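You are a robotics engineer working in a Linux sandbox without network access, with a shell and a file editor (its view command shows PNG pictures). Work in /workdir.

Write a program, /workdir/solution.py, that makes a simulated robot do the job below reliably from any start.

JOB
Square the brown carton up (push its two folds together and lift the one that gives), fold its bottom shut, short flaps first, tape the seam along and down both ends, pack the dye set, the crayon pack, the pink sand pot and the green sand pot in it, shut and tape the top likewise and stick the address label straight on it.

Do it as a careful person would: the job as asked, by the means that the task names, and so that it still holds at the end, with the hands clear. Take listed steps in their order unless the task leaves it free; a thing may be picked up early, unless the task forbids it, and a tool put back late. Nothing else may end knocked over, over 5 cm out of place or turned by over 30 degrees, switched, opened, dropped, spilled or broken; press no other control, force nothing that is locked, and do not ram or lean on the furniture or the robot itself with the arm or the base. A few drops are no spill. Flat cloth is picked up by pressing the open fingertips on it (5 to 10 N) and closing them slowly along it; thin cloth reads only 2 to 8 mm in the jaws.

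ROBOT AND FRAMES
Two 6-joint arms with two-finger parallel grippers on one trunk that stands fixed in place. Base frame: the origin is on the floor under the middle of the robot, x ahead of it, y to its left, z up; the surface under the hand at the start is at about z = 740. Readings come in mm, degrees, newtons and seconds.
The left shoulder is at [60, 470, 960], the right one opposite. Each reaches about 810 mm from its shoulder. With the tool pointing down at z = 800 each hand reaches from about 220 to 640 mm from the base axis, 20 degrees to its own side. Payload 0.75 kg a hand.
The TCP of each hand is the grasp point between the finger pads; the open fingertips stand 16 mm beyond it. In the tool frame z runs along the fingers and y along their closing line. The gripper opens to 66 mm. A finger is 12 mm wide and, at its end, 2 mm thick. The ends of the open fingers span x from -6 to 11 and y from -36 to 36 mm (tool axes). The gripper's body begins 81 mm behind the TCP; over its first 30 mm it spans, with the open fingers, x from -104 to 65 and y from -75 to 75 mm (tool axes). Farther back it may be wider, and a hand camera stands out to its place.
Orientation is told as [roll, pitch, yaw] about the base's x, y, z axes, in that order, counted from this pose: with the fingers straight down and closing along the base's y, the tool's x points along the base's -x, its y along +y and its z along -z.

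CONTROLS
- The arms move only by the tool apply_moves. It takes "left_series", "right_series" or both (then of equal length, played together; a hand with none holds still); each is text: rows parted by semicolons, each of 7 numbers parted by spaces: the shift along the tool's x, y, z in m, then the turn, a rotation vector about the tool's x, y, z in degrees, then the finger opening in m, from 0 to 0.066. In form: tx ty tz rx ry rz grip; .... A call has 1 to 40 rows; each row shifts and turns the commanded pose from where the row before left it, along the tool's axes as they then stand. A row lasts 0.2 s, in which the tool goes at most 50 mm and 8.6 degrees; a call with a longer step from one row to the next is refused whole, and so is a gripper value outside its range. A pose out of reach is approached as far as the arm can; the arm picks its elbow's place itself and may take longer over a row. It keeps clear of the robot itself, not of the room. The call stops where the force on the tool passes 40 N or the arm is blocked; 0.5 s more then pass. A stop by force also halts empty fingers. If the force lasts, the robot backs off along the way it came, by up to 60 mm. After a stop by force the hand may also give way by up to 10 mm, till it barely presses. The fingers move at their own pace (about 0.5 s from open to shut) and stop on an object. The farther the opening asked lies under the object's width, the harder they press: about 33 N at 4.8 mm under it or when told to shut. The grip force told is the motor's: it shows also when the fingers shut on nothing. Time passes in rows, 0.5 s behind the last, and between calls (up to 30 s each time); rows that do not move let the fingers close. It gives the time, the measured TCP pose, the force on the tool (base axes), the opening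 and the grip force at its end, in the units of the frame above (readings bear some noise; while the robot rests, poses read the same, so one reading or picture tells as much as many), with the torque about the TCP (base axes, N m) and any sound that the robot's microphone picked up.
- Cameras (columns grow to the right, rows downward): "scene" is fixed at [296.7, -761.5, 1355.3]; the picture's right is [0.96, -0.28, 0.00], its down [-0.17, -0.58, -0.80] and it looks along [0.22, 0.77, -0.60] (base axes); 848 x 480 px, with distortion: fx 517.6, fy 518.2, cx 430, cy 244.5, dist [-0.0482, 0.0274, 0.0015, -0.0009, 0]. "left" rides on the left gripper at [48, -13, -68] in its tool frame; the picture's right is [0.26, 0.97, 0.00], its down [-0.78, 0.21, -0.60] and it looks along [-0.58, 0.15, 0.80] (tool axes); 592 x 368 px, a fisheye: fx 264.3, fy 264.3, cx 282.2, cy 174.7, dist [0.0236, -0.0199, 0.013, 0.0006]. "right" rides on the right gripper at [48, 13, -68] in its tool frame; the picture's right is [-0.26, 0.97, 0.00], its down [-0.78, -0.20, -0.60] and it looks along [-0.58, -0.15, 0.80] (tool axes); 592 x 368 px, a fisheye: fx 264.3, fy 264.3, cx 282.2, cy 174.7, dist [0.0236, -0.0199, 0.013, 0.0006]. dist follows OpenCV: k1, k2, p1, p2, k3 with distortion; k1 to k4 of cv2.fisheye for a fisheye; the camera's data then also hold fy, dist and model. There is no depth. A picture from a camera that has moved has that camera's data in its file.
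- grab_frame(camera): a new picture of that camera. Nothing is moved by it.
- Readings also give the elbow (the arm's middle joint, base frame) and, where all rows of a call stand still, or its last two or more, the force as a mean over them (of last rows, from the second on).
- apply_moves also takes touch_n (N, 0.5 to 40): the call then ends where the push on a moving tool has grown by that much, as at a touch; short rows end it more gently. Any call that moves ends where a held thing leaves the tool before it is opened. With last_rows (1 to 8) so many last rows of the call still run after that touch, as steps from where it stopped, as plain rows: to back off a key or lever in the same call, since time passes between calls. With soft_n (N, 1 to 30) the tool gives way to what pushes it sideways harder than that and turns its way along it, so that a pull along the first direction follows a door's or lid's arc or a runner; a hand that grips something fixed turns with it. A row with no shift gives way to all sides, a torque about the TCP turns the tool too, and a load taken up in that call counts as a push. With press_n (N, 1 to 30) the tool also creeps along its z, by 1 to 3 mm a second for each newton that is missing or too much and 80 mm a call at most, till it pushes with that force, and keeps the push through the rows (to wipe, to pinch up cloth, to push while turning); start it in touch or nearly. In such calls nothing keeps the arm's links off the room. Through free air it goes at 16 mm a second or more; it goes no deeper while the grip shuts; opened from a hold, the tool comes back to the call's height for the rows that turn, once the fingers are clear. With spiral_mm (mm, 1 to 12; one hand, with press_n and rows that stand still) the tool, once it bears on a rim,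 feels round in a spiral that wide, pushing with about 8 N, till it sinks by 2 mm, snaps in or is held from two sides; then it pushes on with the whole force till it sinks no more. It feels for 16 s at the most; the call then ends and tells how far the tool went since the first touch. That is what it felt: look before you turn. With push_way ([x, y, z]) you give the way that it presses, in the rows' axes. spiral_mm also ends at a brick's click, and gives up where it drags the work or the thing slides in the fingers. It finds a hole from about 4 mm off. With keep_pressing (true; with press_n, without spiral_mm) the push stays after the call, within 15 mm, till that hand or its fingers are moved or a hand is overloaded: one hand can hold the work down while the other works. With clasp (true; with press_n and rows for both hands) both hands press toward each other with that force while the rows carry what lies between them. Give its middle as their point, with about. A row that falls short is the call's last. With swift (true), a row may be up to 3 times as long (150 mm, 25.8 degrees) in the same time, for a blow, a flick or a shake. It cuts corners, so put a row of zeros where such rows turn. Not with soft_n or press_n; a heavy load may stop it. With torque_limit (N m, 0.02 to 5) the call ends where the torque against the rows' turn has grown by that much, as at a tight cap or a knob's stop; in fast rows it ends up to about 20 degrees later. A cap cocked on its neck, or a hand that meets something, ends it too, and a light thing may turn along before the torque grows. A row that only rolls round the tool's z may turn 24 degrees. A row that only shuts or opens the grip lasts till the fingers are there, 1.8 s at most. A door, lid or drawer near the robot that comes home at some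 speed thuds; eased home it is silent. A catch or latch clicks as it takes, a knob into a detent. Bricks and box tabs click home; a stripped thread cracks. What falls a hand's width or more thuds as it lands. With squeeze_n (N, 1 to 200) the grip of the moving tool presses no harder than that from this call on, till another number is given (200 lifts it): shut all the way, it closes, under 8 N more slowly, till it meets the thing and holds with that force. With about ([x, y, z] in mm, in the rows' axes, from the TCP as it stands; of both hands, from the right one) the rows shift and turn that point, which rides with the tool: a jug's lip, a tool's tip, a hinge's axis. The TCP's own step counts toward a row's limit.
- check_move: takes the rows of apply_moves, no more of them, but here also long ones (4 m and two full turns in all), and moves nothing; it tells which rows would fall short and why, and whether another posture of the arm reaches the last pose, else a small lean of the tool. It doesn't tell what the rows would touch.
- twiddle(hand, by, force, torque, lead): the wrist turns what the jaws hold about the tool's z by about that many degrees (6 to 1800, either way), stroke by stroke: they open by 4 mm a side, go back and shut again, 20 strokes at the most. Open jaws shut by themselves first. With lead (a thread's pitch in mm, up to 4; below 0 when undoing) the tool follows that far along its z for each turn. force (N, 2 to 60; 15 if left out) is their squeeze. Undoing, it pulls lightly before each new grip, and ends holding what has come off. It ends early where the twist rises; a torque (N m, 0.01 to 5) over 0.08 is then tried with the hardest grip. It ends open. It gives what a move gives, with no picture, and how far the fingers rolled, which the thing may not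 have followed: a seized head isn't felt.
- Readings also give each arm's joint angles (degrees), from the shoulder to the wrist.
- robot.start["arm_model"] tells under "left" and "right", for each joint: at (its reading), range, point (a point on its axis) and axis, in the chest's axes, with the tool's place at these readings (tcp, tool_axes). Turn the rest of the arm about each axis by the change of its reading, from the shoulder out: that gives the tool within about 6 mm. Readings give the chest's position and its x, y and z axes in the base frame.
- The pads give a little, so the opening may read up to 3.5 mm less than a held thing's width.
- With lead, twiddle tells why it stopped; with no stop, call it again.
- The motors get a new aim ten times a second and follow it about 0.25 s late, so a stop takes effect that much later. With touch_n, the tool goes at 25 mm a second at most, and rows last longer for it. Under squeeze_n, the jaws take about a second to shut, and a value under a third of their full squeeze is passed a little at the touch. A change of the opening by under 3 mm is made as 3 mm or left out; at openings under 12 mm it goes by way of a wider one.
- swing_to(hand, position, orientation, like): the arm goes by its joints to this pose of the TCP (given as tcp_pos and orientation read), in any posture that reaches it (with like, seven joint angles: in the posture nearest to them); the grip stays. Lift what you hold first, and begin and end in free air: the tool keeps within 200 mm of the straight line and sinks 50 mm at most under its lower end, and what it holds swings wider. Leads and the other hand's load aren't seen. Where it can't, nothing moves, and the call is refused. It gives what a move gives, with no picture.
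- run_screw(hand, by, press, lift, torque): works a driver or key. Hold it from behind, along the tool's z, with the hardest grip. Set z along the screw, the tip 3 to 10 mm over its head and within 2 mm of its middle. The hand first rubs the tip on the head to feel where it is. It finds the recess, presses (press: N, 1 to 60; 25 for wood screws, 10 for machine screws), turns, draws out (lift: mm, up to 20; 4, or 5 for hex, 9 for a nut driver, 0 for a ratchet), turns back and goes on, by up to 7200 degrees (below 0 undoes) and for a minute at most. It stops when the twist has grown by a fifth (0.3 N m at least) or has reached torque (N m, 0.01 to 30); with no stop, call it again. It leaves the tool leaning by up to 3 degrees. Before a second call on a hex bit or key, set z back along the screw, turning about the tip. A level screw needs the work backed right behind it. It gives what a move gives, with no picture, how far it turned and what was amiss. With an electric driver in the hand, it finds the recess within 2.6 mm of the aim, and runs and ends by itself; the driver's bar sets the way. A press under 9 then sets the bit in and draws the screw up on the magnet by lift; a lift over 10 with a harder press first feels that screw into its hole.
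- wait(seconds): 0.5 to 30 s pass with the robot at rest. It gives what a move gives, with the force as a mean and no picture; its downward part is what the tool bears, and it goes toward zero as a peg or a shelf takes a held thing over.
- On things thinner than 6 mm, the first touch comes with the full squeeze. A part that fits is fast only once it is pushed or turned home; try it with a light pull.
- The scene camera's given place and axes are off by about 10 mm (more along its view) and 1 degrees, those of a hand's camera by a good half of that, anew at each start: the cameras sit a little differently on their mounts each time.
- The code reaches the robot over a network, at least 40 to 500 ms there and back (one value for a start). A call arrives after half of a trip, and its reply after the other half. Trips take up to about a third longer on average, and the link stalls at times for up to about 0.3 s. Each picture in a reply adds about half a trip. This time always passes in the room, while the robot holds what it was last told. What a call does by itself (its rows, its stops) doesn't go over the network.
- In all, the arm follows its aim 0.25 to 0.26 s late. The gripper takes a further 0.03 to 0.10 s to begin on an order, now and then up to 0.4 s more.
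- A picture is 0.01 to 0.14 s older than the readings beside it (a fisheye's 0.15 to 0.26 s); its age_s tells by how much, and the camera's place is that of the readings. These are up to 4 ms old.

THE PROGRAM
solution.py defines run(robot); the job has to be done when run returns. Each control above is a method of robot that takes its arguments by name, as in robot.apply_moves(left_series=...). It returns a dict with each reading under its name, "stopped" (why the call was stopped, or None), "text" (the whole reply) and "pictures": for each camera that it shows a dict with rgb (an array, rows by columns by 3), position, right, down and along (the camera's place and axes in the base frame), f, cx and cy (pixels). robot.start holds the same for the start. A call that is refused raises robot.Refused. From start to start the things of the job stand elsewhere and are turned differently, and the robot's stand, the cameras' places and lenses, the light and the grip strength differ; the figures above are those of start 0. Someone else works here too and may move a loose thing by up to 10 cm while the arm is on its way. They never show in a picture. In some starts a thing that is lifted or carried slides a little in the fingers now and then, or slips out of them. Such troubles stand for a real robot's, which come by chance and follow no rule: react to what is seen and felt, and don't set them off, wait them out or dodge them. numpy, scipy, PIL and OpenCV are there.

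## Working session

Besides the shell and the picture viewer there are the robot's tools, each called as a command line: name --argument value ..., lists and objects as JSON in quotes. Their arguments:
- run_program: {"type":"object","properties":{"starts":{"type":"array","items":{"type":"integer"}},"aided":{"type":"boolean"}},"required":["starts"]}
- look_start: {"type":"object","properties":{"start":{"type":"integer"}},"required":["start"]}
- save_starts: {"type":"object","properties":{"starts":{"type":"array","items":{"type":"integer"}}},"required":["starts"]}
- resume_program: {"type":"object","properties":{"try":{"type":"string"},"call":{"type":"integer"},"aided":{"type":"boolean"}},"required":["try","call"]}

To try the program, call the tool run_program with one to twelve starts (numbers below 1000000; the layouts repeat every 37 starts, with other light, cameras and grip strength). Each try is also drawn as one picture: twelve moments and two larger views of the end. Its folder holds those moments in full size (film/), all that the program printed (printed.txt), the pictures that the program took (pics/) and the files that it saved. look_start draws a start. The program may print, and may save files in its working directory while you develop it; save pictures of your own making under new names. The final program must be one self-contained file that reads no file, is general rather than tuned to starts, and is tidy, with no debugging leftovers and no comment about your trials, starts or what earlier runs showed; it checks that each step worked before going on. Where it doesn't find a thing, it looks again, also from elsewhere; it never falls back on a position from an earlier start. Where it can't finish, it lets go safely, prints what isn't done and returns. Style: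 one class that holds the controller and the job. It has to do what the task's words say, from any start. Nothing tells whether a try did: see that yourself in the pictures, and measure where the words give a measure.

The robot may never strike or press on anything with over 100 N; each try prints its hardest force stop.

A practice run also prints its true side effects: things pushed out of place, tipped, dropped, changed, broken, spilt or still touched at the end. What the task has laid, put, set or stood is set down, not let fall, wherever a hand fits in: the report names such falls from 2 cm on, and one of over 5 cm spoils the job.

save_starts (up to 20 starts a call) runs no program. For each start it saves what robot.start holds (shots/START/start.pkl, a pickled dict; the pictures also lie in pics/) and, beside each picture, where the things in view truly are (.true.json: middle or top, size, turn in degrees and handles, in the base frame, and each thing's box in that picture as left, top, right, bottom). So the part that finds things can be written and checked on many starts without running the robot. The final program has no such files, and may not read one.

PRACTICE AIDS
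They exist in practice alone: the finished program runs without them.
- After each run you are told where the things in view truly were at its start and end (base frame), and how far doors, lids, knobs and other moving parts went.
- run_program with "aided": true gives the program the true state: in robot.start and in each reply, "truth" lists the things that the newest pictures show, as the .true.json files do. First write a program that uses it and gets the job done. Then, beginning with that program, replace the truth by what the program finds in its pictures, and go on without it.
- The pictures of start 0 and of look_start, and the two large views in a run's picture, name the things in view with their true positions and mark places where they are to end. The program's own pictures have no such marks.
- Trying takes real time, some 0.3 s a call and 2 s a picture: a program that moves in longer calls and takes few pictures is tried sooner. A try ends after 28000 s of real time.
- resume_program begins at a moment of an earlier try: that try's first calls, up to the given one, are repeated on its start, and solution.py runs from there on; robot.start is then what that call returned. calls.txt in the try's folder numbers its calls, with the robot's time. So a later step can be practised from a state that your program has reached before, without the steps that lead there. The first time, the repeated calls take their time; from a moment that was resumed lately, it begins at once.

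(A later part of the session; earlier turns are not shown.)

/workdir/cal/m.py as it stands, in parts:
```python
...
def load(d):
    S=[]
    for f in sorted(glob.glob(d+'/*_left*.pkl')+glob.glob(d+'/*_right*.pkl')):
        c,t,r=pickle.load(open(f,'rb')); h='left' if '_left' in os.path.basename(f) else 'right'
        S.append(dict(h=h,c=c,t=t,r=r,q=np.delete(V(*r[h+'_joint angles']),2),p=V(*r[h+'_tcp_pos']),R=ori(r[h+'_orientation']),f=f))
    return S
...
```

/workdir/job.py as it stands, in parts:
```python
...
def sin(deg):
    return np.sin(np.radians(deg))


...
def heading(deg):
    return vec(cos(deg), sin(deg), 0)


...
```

```bash
cd /workdir
cat > lay.py <<'E'
import json,glob,pickle,numpy as np
L={}
for i in range(37):
    T={}
    for c in ('scene','left','right'):
        for t in json.load(open(f'/workdir/shots/{i}/pics/000_{c}.true.json'))['things']:
            n=t['name']
            if n=='sand pot': n+=' 1' if 'sand pot 0' in T and T['sand pot 0']['centre']!=t['centre'] else ' 0'
            T[n]=t
    L[i]=T
E
python3 - <<'E'
from lay import *
from job import *
names=set(k for T in L.values() for k in T if not k.startswith('brown carton ')); print(names)
for n in names: print([T[n] for T in L.values() if n in T][0])
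for i,T in L.items():
    t=T['brown carton inside']; a=heading(t['yaw']); 
    def s(n): 
        t=T.get(n); return '%4d %4d %4d'%(*(t.get('centre') or t.get('top'))[:2],t['yaw']) if t else '   -    -    -'
    print('%2d'%i,s('brown carton'),'|',s('leaflet'),'|',s('address label'),'|',s('red tape gun')[:9],'|',*[s(n)[:9]+',' for n in('dye set','crayon pack','sand pot 0','sand pot 1')])
E
```

```text
{'sand pot 0', 'folded batik t-shirt', 'leaflet', 'crayon pack', 'sand pot 1', 'brown carton', 'label feeder', 'red tape gun', 'dye set', 'address label'}
{'name': 'sand pot', 'centre': [350.0, 237.0, 759.0], 'size': [50.0, 50.0, 38.0], 'yaw': 131.0, 'tilt': 0, 'foot_top_z': [740.0, 778.0], 'box': [502, -5, 558, 55]}
{'name': 'folded batik t-shirt', 'centre': [445.0, 860.0, 750.0], 'size': [189.0, 229.0, 21.0], 'yaw': -91.0, 'tilt': 0, 'foot_top_z': [738.0, 762.0]}
{'name': 'leaflet', 'centre': [760.0, -188.0, 873.0], 'size': [420.0, 193.0, 265.0], 'yaw': -81.0, 'tilt': 0, 'foot_top_z': [740.0, 1005.0], 'box': [226, 173, 500, 387]}
{'name': 'crayon pack', 'centre': [457.0, 285.0, 751.0], 'size': [92.0, 52.0, 22.0], 'yaw': -161.0, 'tilt': 0, 'foot_top_z': [740.0, 762.0], 'box': [511, 45, 558, 120]}
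{'name': 'sand pot', 'centre': [535.0, 89.0, 759.0], 'size': [50.0, 50.0, 38.0], 'yaw': -62.0, 'tilt': 0, 'foot_top_z': [740.0, 778.0]}
{'name': 'brown carton', 'centre': [464.0, -141.0, 742.0], 'size': [220.0, 96.0, 4.0], 'yaw': -104.0, 'tilt': 0, 'foot_top_z': [740.0, 743.0]}
{'name': 'label feeder', 'centre': [603.0, 237.0, 777.0], 'size': [120.0, 118.0, 75.0], 'yaw': -103.0, 'tilt': 0, 'foot_top_z': [740.0, 815.0], 'box': [487, 127, 529, 139]}
{'name': 'red tape gun', 'centre': [494.0, -646.0, 769.0], 'size': [307.0, 125.0, 58.0], 'yaw': 10.0, 'tilt': 0, 'foot_top_z': [740.0, 798.0], 'handles': [[405.0, -679.0, 769.0]], 'box': [57, 75, 169, 217]}
{'name': 'dye set', 'centre': [428.0, 112.0, 756.0], 'size': [100.0, 50.0, 32.0], 'yaw': 67.0, 'tilt': 0, 'foot_top_z': [740.0, 772.0], 'box': [423, 41, 503, 106]}
{'name': 'address label', 'centre': [578.0, 244.0, 815.0], 'size': [76.0, 114.0, 0.0], 'yaw': -103.0, 'tilt': 0, 'foot_top_z': [814.0, 816.0], 'box': [524, 136, 550, 146]}
 0  464 -141 -104 |    -    -    - |  578  244 -103 |    -    - |  428  112,  457  285,  350  237,  535   89,
 1  412 -152  -95 |  760 -188  -81 |  601  114  -89 |    -    - |  480  259,  339  110,  483  127,  347  278,
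 2    -    -    - |    -    -    - |  555   90  -90 |    -    - |  570  -16,  441   72,  358  229,  319  110,
 3  444 -247  -67 |    -    -    - |  600   49  -67 |    -    - |  317  -10,  439  -27,  367  145,  286   94,
 4  419 -223   13 |    -    -    - |  544   37  -79 |    -    - |  533  214,  338   11,  448  107,  368  147,
 5  480 -150 -113 |    -    -    - |  634  144 -117 |    -    - |  445  104,  461  228,  372  226,  431  346,
 6  478 -139  -80 |    -    -    - |  642  158 -104 |    -    - |  471  307,  353  101,  354  189,  494   72,
 7  365   30  -54 |    -    -    - |  563  171  -92 |    -    - |  311  353,  444  246,  318  256,  479  351,
 8  410 -125  -90 |    -    -    - |  555  140  -90 |    -    - |  307  108,  401   52,  334  235,  442  179,
 9  437  -64  -93 |    -    -    - |  611  151 -103 |    -    - |  321  134,  460  193,  335  304,  422  339,
10  346 -218  -89 |    -    -    - |  535   58  -63 |    -    - |  237  104,  348  289,  359   71,  421  173,
11  334 -193  -57 |    -    -    - |  442  181  -83 |    -    - |  315  146,  511    9,  311  269,  278   30,
12    -    -    - |    -    -    - |  548  116 -108 |    -    - |  240   12,  598  -34,  388   21,  307  101,
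13  341  -85  -91 |    -    -    - |  439  242 -106 |    -    - |  307   91,  332  319,  348  181,  525   30,
14  471 -189  -79 |    -    -    - |  633   94 -105 |    -    - |  358  236,  518   30,  392   17,  472  137,
15  460  -25  -90 |    -    -    - |  605  240  -90 |    -    - |  365  175,  475  206,  401  333,  492  332,
16  390 -116  -94 |    -    -    - |  568  104 -105 |    -    - |  352  132,  440   62,  288  337,  488  221,
17  371 -139  -82 |    -    -    - |  517  253 -114 |    -    - |  325   73,  455   64,  365  223,  585 -106,
18  378 -259  -97 |    -    -    - |  544  111  -77 |    -    - |  447  175,  345   68,  337  220,  471  -51,
19    -    -    - |    -    -    - |  597  113 -103 |    -    - |  305  -39,  480    2,  614  -64,  466  193,
20    -    -    - |    -    -    - |  621  102  -56 |    -    - |  302   92,  464  285,  290  293,  435   80,
21  518 -209  -85 |    -    -    - |  634  127  -88 |    -    - |  365  -55,  513   53,  325   76,  406  101,
22  402 -158  -67 |    -    -    - |  561  207 -104 |    -    - |  323  119,  425  114,  376  331,  446  217,
23  410 -125  -90 |    -    -    - |  555  140  -90 |    -    - |  263  164,  460   22,  429  146,  383  276,
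24  367 -237  -97 |  712 -372  -95 |  522   92  -77 |    -    - |  299  -10,  414  -35,  377   95,  446  233,
25  417 -223  -56 |    -    -    - |  541   58 -101 |    -    - |  313  -38,  297  256,  430   26,  351  145,
26  460 -268  -63 |    -    -    - |  648  -97  -81 |  494 -646 |  360  -22,  501   34,  555  203,  604   60,
27  436 -184  -88 |    -    -    - |  609  137 -113 |    -    - |  353   74,  363  199,  424  305,  501  123,
28  383 -138  -85 |    -    -    - |  596   58  -98 |    -    - |  329   36,  456  165,  303  244,  496   42,
29  410  -75  -90 |    -    -    - |  555  190  -90 |    -    - |  587   20,  451  151,  357  195,  303  110,
30    -    -    - |    -    -    - |  616   40  -91 |    -    - |  444  -40,  434   71,  529   16,  408  233,
31  510 -125  -90 |    -    -    - |  655  140  -90 |    -    - |  410  277,  407   88,  569   52,  547  214,
32  403  -98  -95 |    -    -    - |  619   85  -79 |    -    - |  444   84,  489  225,  289  230,  335   84,
33  499 -232  -55 |    -    -    - |  599  -11  -61 |    -    - |  408  227,  326  100,  399  -10,  479   62,
34  383 -157  -78 |    -    -    - |  660  109 -106 |    -    - |  457  221,  548   27,  390  346,  417  100,
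35  370 -135  -74 |    -    -    - |  531  205  -63 |    -    - |  298   66,  411   64,  260  221,  352  166,
36  410 -125  -90 |    -    -    - |  555  140  -90 |    -    - |  272  110,  443   75,  310  287,  546   22,
```

```bash
cd /workdir && ls
```

```text
__pycache__
build.sh
cal
crop.py
ctl.py
dev.py
dry.py
gun1.py
job.py
last.sh
lay.py
lg
lib.py
mont.py
ortho.py
ov.py
pics
runs
shots
solution.py
src
st
start0
steps.py
v
```

```bash
cd /workdir && for f in src/*.py; do echo "=== $f"; cat $f; done; cat build.sh
```

```text
=== src/a_head.py
"""Makes up the carton, packs it, tapes it shut and labels it.

Lengths are in mm, angles in degrees, forces in N. A hand's pose is the place p of its fingertips and its axes R.
The carton's axes are a (along its seam, away from the left arm) and f (out of its back wall).
"""
import cv2
import numpy as np
from scipy import sparse
from scipy.spatial.transform import Rotation

X, Y, Z = np.eye(3)
O = np.zeros(3)
HANDS = ("left", "right")
MIRROR = {"left": np.array([1., -1, 1]), "right": np.ones(3)}
SHOULDER = np.array([60., -470, 960])
TIP = 16                                                   # from the TCP to the fingertips
LIMITS = np.array([[-175, -104, 2, -175, -105, -175], [175, 70, 178, 175, 126, 175.]])
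STIFFNESS = np.array([72., 300, 260, 70, 90, 9])           # of the joints, N m / rad
FRICTION = np.array([.14, .58, .36, .25, .22, .22])        # how far each joint trails its aim
TABLE = 740.
=== src/b_geom.py


def vec(*v):
    return np.array(v, float)


def size(v):
    return float(np.linalg.norm(v))


def unit(v):
    return np.asarray(v, float) / np.linalg.norm(v, axis=-1, keepdims=True)


def sin(deg):
    return np.sin(np.radians(deg))


def cos(deg):
    return np.cos(np.radians(deg))


def wrap(deg, period=360):
    return (deg + period / 2) % period - period / 2


def turn(rotvec):
    """The matrix of a rotation vector in degrees."""
    return cv2.Rodrigues(np.radians(rotvec))[0]


def turn_of(R):
    return Rotation.from_matrix(R).as_rotvec(degrees=True)


def heading(deg):
    return vec(cos(deg), sin(deg), 0)


def bearing(v):
    return float(np.degrees(np.arctan2(v[1], v[0])))


def frame(z, x):
    """Tool axes with the fingers along z and the camera's side toward x."""
    y = unit(np.cross(z, x))
    return np.column_stack([np.cross(y, unit(z)), y, unit(z)])


def lean(way, deg, side=1):
    """Fingers down, pointing deg toward way and closing across it; the camera trails (side 1) or leads (-1)."""
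    return frame(sin(deg) * way - cos(deg) * Z, -side * (cos(deg) * way + sin(deg) * Z))


def goal(p=None, R=None, grip=None, push=None):
    """A waypoint of one hand; what is left out stays as it was."""
    return {k: v for k, v in dict(p=p, R=R, grip=grip, push=push).items() if v is not None}


def forward(hand, q):
    """Fingertips, tool axes, elbow and wrist at the joint angles q."""
    m = MIRROR[hand]
    R = turn(q[0] * Z) @ turn(q[1] * Y)
    elbow = SHOULDER + R @ vec(60, 0, 300)
    R = R @ turn(q[2] * Y)
    wrist = elbow + 300 * R[:, 2]
    R = R @ turn(q[3] * Z) @ turn(q[4] * Y) @ turn(q[5] * Z)
    return m * (wrist + (200 + TIP) * R[:, 2]), m[:, None] * R * m, m * elbow, m * wrist


def inverse(hand, p, R):
    """The joint angles for a pose, with the wrist bent down and bent up; none if it is out of reach."""
    m = MIRROR[hand]
    R = m[:, None] * R * m
    w = m * p - (200 + TIP) * R[:, 2] - SHOULDER
    upper, fore, d = np.hypot(60, 300), 300., size(w)
    if not 50 < d < upper + fore - 1.5:
        return []
    crook = np.degrees(np.arctan2(60, 300))
    q1 = bearing(w)
    q2 = np.degrees(np.arccos(w[2] / d) - np.arccos((upper ** 2 + d ** 2 - fore ** 2) / (2 * upper * d))) - crook
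    q3 = np.degrees(np.arccos((d ** 2 - upper ** 2 - fore ** 2) / (2 * upper * fore))) + crook
    W = (turn(q1 * Z) @ turn((q2 + q3) * Y)).T @ R
    q4, q5, q6 = bearing(W[:, 2]), np.degrees(np.arccos(np.clip(W[2, 2], -1, 1))), bearing((-W[2, 0], W[2, 1]))
    return [vec(q1, q2, q3, q4, q5, q6), vec(q1, q2, q3, wrap(q4 + 180), -q5, wrap(q6 + 180))]


def jacobian(hand, q):
    """Shift of the fingertips (mm) and turn of the tool (degrees) for a degree of each joint."""
    p, R = forward(hand, q)[:2]
    moved = [forward(hand, q + .01 * e)[:2] for e in np.eye(6)]
    return np.column_stack([np.r_[p1 - p, turn_of(R1 @ R.T)] for p1, R1 in moved]) / .01


def spare(q):
    """How far the joints are from their nearest limit."""
    return min((q - LIMITS[0]).min(), (LIMITS[1] - q).min()) - 4
=== src/c_init.py


class Packer:
    """The controller and the job."""

    def __init__(self, robot):
        self.robot, self.reply, self.heard = robot, robot.start, ""
        self.error = {h: np.zeros(12) for h in HANDS}          # joint offsets, then the camera's shift and turn
        self.trim = {h: vec(0, -.25, 0, 0, 0, 0) for h in HANDS}
        self.lever = {h: O for h in HANDS}                     # where a push acts, in the tool's axes
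        self.state = {h: dict(grip=66.) for h in HANDS}
        self.aim = {}
        for h in HANDS:
            self.resync(h)
=== src/d_arm.py

    # ------------------------------------------------------------------ arms

    def call(self, name, **args):
        reply = getattr(self.robot, name)(**args)
        if "left_tcp_pos" in reply:
            self.reply = reply
        self.heard += str(reply.get("heard", ""))
        return reply

    def read_joints(self, hand):
        return np.delete(vec(*self.reply[hand + "_joint angles"]), 2)

    def pose(self, hand):
        """Where the hand truly is, as far as the calibration knows."""
        return forward(hand, self.read_joints(hand) + self.error[hand][:6])[:2]

    def opening(self, hand):
        return self.reply[hand + "_grip_width"]

    def force(self, hand):
        return vec(*self.reply[hand + "_wrist_force"])

    def want(self, hand):
        return self.state[hand]["p"]

    def resync(self, hand):
        """After a stop the arm's aim is the place where it stands."""
        R = Rotation.from_euler("xyz", self.reply[hand + "_orientation"], degrees=True).as_matrix() * vec(-1, 1, -1)
        self.aim[hand] = vec(*self.reply[hand + "_tcp_pos"]), R
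        q = self.read_joints(hand) + self.error[hand][:6]
        self.state[hand].update(zip("pR", forward(hand, q)), q=q, push=O, way=np.zeros(6))

    def solve(self, hand, p, R, near=None, bend=0):
        """Joint angles within the limits for a pose, nearest to near; bend picks the wrist's side. None if there are none."""
        near = self.state[hand]["q"] if near is None else near
        found = [q for q in inverse(hand, p, R) if spare(q) > 0 and q[4] * bend >= 0]
        return min(found, key=lambda q: np.abs(q - near)[3:].sum(), default=None)

    def follow(self, hand, p, R, near):
        """Joint angles for a pose that the arm comes to smoothly from near."""
        found = [near + wrap(q - near) for q in inverse(hand, p, R)]
        return min(found, key=lambda q: np.abs(q - near)[3:].sum(), default=None)

    def line(self, hand, a, b, rows):
        """Joint angles along the straight way from state a to state b; the wrist rolls the way that its limits allow."""
        D = a["R"].T @ b["R"]
        axis = np.cross(Z, D[:, 2])
        swing = unit(axis) * np.degrees(np.arctan2(size(axis), D[2, 2])) if size(axis) > 1e-8 else O
        short = turn_of(turn(-swing) @ D)[2]
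        for roll in (short, short - np.copysign(360, short))[:1 + (abs(short) > 60)]:
            path = [a["q"]]
            for t in np.arange(1, rows + 1) / rows:
                q = self.follow(hand, a["p"] + (b["p"] - a["p"]) * t, a["R"] @ turn(swing * t) @ turn(roll * t * Z), path[-1])
                if q is None or spare(q) < -2:
                    break
                path.append(q)
            else:
                return path
        raise RuntimeError(f"the {hand} hand can't reach {np.round(b['p'])}")

    def arc(self, hand, a, b, rows, bend):
        """Joint angles along the way on which the joints turn evenly; a tool's working point keeps to its straight line."""
        q = self.solve(hand, b["p"], b["R"], a["q"], bend)
        if q is None:
            raise RuntimeError(f"the {hand} hand can't reach {np.round(b['p'])}")
        path, lever = np.linspace(a["q"], q, rows + 1), self.lever[hand]
        if lever.any():
            for q, point in zip(path, np.linspace(a["p"] + a["R"] @ lever, b["p"] + b["R"] @ lever, rows + 1)):
                for _ in range(8):
                    R = forward(hand, q)[1]
                    q[:3] += .6 * ((inverse(hand, point - R @ lever, R) or [q])[0] - q)[:3]
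        return list(path)

    def plan(self, paths, step=35., spin=7., fly=None):
        """The states of the hands row by row. With fly (the wrist's bend, or 0) the arms go by their joints."""
        paths = {h: p if isinstance(p, list) else [p] for h, p in paths.items()}
        states = {h: [self.state[h]] for h in paths}
        for i in range(max(map(len, paths.values()))):
            ends = {h: (states[h][-1], {**states[h][-1], **(p[i] if i < len(p) else {})}) for h, p in paths.items()}

            def route(h, n):
                return self.line(h, *ends[h], n) if fly is None else self.arc(h, *ends[h], n, fly)

            rows = 1
            for h, (a, b) in ends.items():
                qs = route(h, 8)
                poses = [forward(h, q)[:2] for q in qs]
                rows = max(rows, size(b["push"] - a["push"]) / 5, np.abs(np.diff(qs, axis=0)).max() * 8 / (2 * spin),
                           *(8 * max(size(p1 - p0) / step, size(turn_of(R0.T @ R1)) / spin)
                             for (p0, R0), (p1, R1) in zip(poses, poses[1:])))
            rows = int(np.ceil(rows - 1e-3))
            for h, (a, b) in ends.items():
                for k, q in enumerate(route(h, rows)[1:], 1):
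                    last = states[h][-1]
                    states[h].append(dict(zip("pR", forward(h, q)), q=q, grip=b["grip"],
                                          push=a["push"] + (b["push"] - a["push"]) * k / rows,
                                          way=np.clip(last["way"] + (q - last["q"]) / .12, -1, 1)))
        return {h: s[1:] for h, s in states.items()}

    def aim_for(self, hand, state):
        """The aim that brings the soft, offset joints to a state and makes the hand push as it says."""
        q = state["q"] - self.error[hand][:6] + self.trim[hand] + state["way"] * FRICTION
        if state["push"].any():
            J = jacobian(hand, state["q"])
            torque = np.degrees(J[:3].T @ state["push"]) + J[3:].T @ np.cross(state["R"] @ self.lever[hand], state["push"])
            q = q + np.degrees(torque / 1000 / STIFFNESS)
        p, R = forward(hand, q)[:2]
        return p - TIP * R[:, 2], R

    def move(self, left=None, right=None, step=35., spin=7., fly=None, hold=0, **options):
        """Takes the hands through their waypoints. Tells whether a touch ended the move; any other stop is an error."""
        states = self.plan({h: p for h, p in zip(HANDS, (left, right)) if p is not None}, step, spin, fly)
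        rows, last = [], dict(self.aim)
        for now in zip(*(s + s[-1:] * hold for s in states.values())):
            now = dict(zip(states, now))
            aims = {h: self.aim_for(h, s) for h, s in now.items()}
            steps = {h: (p - last[h][0], turn_of(last[h][1].T @ R)) for h, (p, R) in aims.items()}
            parts = 1 + int(max(max(size(d) / 49, size(r) / 8.4) for d, r in steps.values()))
            for t in np.arange(1, parts + 1) / parts:
                rows.append({h: (last[h][0] + d * t, last[h][1] @ turn(r * t), now[h]) for h, (d, r) in steps.items()})
            last.update(aims)
        for first in range(0, len(rows), 40):
            series = {}
            for h in states:
                text = []
                for p, R, self.state[h] in (row[h] for row in rows[first:first + 40]):
                    p0, R0 = self.aim[h]
                    numbers = (*R0.T @ (p - p0) / 1000, *turn_of(R0.T @ R), self.state[h]["grip"] / 1000)
                    text.append(" ".join(f"{v:.6f}" for v in numbers))
                    self.aim[h] = p, R
                series[h + "_series"] = ";".join(text)
            reply = self.call("apply_moves", **series, **options)
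            short = [k for k in reply if "out of reach" in k]
            if reply["stopped"] or short:
                for h in states:
                    self.resync(h)
                if short or "touch_n" not in options:
                    raise RuntimeError(f"an arm was stopped: {reply['stopped'] or short[0]}")
                return True
        return False

    def go(self, hand, *path, **options):
        return self.move(**{hand: list(path)}, **options)

    def settle(self, *hands, tolerance=1.3):
        """Takes up what the hands, in free air, still lack of their places."""
        for _ in range(3):
            off = [h for h in hands if size(self.pose(h)[0] - self.want(h)) > tolerance]
            for h in off:
                lack = self.state[h]["q"] - self.read_joints(h) - self.error[h][:6]
                big = np.abs(lack) > .08
                self.trim[h] = np.clip(self.trim[h] + lack * big, -1.5, 1.5)
                self.state[h]["way"] = np.where(big, np.sign(lack), self.state[h]["way"])
            if not off:
                break
            self.move(**{h: goal() for h in off}, hold=1)
            tolerance += .7
#!/bin/bash
cat /workdir/src/*.py > /workdir/job.py
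```

```bash
cd /workdir && cat dev.py gun1.py dry.py; echo ======; cat solution.py
```

```text
"""dev wrapper round job.Packer: logging, truth, states"""
import sys,os,pickle,time,traceback,subprocess
sys.path.insert(0,'/workdir')
from job import *
import job
np.set_printoptions(precision=1,suppress=True,linewidth=200)
DRY=bool(os.environ.get('DRY'))
class D(Packer):
    def __init__(s,robot,state=None):
        sys.stdout=open('log.txt','w',buffering=1); s.n=0; s.T={}; s.verbose=1
        Packer.__init__(s,robot); s.note(robot.start)
        if state: s.__dict__.update(pickle.load(open(f'/workdir/st/{state}.pkl','rb'))); s.verbose=1
    def note(s,r):
        for t in r.get('truth',[]):
            n=t['name']
            if n=='sand pot':
                old=[k for k in s.T if k.startswith('sand pot')]; near=[k for k in old if size(vec(*s.T[k]['centre'])-t['centre'])<30]
                n=near[0] if near else 'sand pot %d'%len(old)
            s.T[n]=t
    def call(s,name,**kw):
        r=Packer.call(s,name,**kw); s.n+=1; s.note(r)
        if name=='grab_frame' and not DRY:
            pickle.dump((r['pictures'][kw['camera']],r.get('truth'),{k:v for k,v in s.reply.items() if k not in('pictures','truth')},{k:v for k,v in s.__dict__.items() if k in('error','box','things','state')}),open(f"{s.n:03d}_{kw['camera']}.pkl",'wb'))
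        if name=='apply_moves':
            if s.verbose or r['stopped']:
                for h in HANDS:
                    if h+'_series' in kw: s.show(h)
            x={k:r[k] for k in r if not k.startswith(('left','right','chest','stopped in')) and k not in('stopped','text','time_s','truth','pictures','stops so far')}
            if x: print('     ',str(x)[:200])
        return r
    def show(s,h):
        p,R=s.pose(h); print(f"[{s.n}|{s.reply['time_s']:.0f}] {h[0]} p={np.round(p).astype(int)} e={p-s.want(h)} F={np.round(s.force(h)).astype(int)} g={s.opening(h)}",(s.reply['stopped'] or '')[:70])
    def carton(s,tag=''):
        o=[f"{''.join(w[0] for w in k.split()[2:])}={t['now']:.0f}" for k,t in s.T.items() if k.startswith('brown carton ') and 'now' in t]
        t=s.T.get('brown carton',{}); print('    carton',tag,t.get('centre'),t.get('yaw'),t.get('tilt'),' '.join(sorted(o)))
    def save(s,name):
        if DRY: return
        pickle.dump({k:v for k,v in s.__dict__.items() if k not in('robot','views')},open(f'/workdir/st/{name}.pkl','wb')); print('SAVED',name,'call',s.n,os.getcwd())
    def old(s,name):
        """take over a state of the old dev library (start 9)"""
        d=pickle.load(open(f'/workdir/st/{name}.pkl','rb')); s.n=d['n']; s.T=d['T']; s.reply=d['r']
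        s.error={'left':vec(1.11,.45,-.46,-2.86,-1.78,.58,2.4,3.07,-.39,.43,-.1,-.06),'right':vec(.39,.48,-.6,-1.98,-.66,2.39,9.97,1.57,-7.78,.44,-.07,.1)}
        for h in HANDS:
            q=d['qw'][h]+s.error[h][:6]; s.aim[h]=d['cmd'][h]; s.trim[h]=d['trim'][h]
            s.state[h]=dict(zip('pR',forward(h,q)),q=q,grip=d['grip'][h],push=d['F'][h],way=d['way'][h])
    def pic(s,cam): return s.call('grab_frame',camera=cam)['pictures'][cam]
    def tbox(s):
        t=s.T['brown carton']; a=heading(t['yaw']); M=(vec(*t['centre'])+vec(*s.T['brown carton back wall']['centre']))/2; M[2]=0; return M,a,np.cross(Z,a)
    def gunpose(s,Rtg):
        from scipy.optimize import least_squares
        t=s.T['red tape gun']; G=vec(*t['centre']); hd=vec(*t['handles'][0])-G; R0=s.pose('right')[1]@Rtg
        def f(x):
            R=turn(x)@R0; return np.r_[R@vec(-93.4,-17,0)-hd,np.degrees(np.arccos(np.clip(R[2,2],-1,1)))-t['tilt'],np.hypot(*R[:2,0])*wrap(bearing(R[:,0])-t['yaw'])]
        return G,turn(least_squares(f,np.zeros(3)+.01).x)@R0
import sys; sys.path.insert(0,'/workdir')
from dev import *
def gunR(a,al):
    u=cos(al)*a-sin(al)*Z; w=np.cross(a,Z); return np.column_stack([u,np.cross(w,u),w])
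class G(D):
    def pick(s):
        s.go('right',goal(vec(420,-500,945),lean(heading(10),28),50),fly=1,hold=1); s.pic('right')
        t=s.T['red tape gun']; u=heading(t['yaw']); P=vec(*t['centre'])-42*u-17*np.cross(Z,u); P[2]=746; R=lean(u,28); s.home=P,R; s.Rtg=lean(X,33).T
        s.go('right',goal(P+70*Z,R)); s.settle('right'); s.go('right',goal(P),step=15); s.go('right',goal(grip=0)); s.fix()
        s.go('right',goal(P+150*Z,push=4*Z),step=15); s.fix(); s.go('right',goal(P+270*Z),hold=1); s.fix()
    def fix(s):
        if DRY: s.Rtg=lean(X,33).T; s.lever['right']=s.Rtg@vec(184,-30,20); return
        G,R=s.gunpose(s.Rtg); p,T=s.pose('right'); s.Rtg=T.T@R; s.lever['right']=T.T@(G+R@vec(141,-50,0)-p); N=lean(X,33)
        print('   fix RO',N@s.lever['right'],'rot',turn_of(N@s.Rtg))
    def at(s,x,z,al,push=O,y=0):
        M,a,f=s.bx; R=gunR(a,al)@s.Rtg.T; return goal(M+x*a+y*f+(913.75+z)*Z-R@s.lever['right'],R,push=push+3*Z)
    def rep(s):
        M,a,f=s.bx; G,R=s.gunpose(s.Rtg); r=G+R@vec(141,-50,0); p,T=s.pose('right'); M1,a1,f1=s.tbox(); d=r-M1-913.75*Z; w=s.want('right')+s.state['right']['R']@s.lever['right']-M-913.75*Z
        print(f"[{s.n}] want",vec(w@a,w@f,w[2]).round(),'true',vec(d@a1,d@f1,d[2]),'al %.0f'%np.degrees(np.arctan2(-R[2,0],R[:,0]@a)),'RO',lean(X,33)@T.T@(r-p),'e',vec(*[(p-s.want('right'))@k for k in(a,f,Z)]),'g',s.opening('right'))
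    def g(s,*p,**k): s.go('right',*p,**k); s.rep()
    def dab(s,way):
        s.heard=''
        for i in range(12):
            s.g(s.at(*way(i)),step=5)
            if 'rip' in s.heard: return i
        if not DRY: s.pic('scene'); raise RuntimeError('no rip')
        return 5
"""kinematic dry run of solution.py: python3 dry.py [start|state]"""
import sys,pickle,json,runpy,os
os.environ['DRY']='1'; sys.path.insert(0,'/workdir'); os.system('bash /workdir/build.sh')
from job import *
from lib import rpy,ori
class Mock:
    class Refused(Exception): pass
    def __init__(s,arg):
        s.shot=pickle.load(open('/workdir/shots/9/start.pkl','rb'))
        if arg.isdigit():
            s.shot=pickle.load(open(f'/workdir/shots/{arg}/start.pkl','rb')); s.start=dict(s.shot); T=[]
            for c in ('scene','left','right'): T+=json.load(open(f'/workdir/shots/{arg}/pics/000_{c}.true.json'))['things']
            s.start['truth']=T
        else:
            d=pickle.load(open(f'/workdir/st/{arg}.pkl','rb')); s.start=d.get('r') or d['reply']; s.start['truth']=list(d['T'].values())
        s.r=dict(s.start); s.r['stopped']=None; s.r.pop('truth'); s.r.pop('heard',None)
        s.P={h:(vec(*s.r[h+'_tcp_pos']),ori(s.r[h+'_orientation'])) for h in HANDS}
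        if not arg.isdigit(): s.P=dict(d.get('cmd') or d['aim'])
        s.Q={h:np.delete(vec(*s.r[h+'_joint angles']),2) for h in HANDS}
    def apply_moves(s,**kw):
        s.r=dict(s.r); n=0
        for h in HANDS:
            if h+'_series' in kw:
                p,R=s.P[h]; rows=kw[h+'_series'].split(';'); n=len(rows)
                for row in rows:
                    v=vec(*map(float,row.split())); p=p+R@v[:3]*1000; R=R@turn(v[3:6]); q=Packer.follow(None,h,p+TIP*R[:,2],R,s.Q[h])
                    if q is None: print('DRY: aim out of reach',h,p,file=sys.stderr)
                    else: s.Q[h]=q
                s.P[h]=(p,R); s.r[h+'_tcp_pos']=list(p); s.r[h+'_orientation']=list(rpy(R)); s.r[h+'_joint angles']=list(np.insert(s.Q[h],2,0))
        s.r['time_s']+=n*.2+.8
        return s.r
    def wait(s,seconds): s.r['time_s']+=seconds; return s.r
    def grab_frame(s,camera): return {'pictures':{camera:s.shot['pictures'][camera]}}
os.makedirs('/tmp/dry',exist_ok=True); os.chdir('/tmp/dry')
m=Mock(sys.argv[1] if len(sys.argv)>1 else '9'); t0=m.r['time_s']
runpy.run_path('/workdir/solution.py')['run'](m)
print('dry ok, time',m.r['time_s']-t0,file=sys.stderr)
======
import sys; sys.path.insert(0,'/workdir')
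from gun1 import *
def run(robot):
    s=G(robot,'half'); s.verbose=0; M,a,f=s.bx; top=M+913.75*Z; at=s.at; g=s.g
    g(at(0,9,120,-4*Z),step=4)
    RB=lean(-f,30,-1); pb=top-70*a+55*f
    s.go('left',goal(s.want('left')+25*Z,push=O),goal(pb+45*Z,RB,50)); s.go('left',goal(pb+2*Z),goal(push=-10*Z),step=12); s.show('left'); s.carton()
    for x in (-40,-80,-100): g(at(x,9,126,-4*Z),step=6,spin=4)
    s.carton(); g(at(-100,35,130),step=8); s.save('nearedge')
    g(at(-150,35,45),fly=-1,spin=5); s.settle('right'); s.rep(); s.fix()
    g(at(-140,-25,25),step=8,spin=4); s.settle('right'); s.save('nearwall')
    s.dab(lambda i:(-128+3*i,-25,25)); s.carton()
    g(at(-145,-25,30),step=8); g(at(-150,70,60),step=15); s.carton(); s.pic('scene')
    s.go('left',goal(pb+40*Z,push=O),goal(pb+100*Z-60*a+20*f)); s.pic('scene')
    s.go('right',at(-50,110,60)); P,R=s.home; s.lever['right']=O; s.go('right',goal(P+300*Z,R),fly=1); s.fix(); s.save('taped')
```

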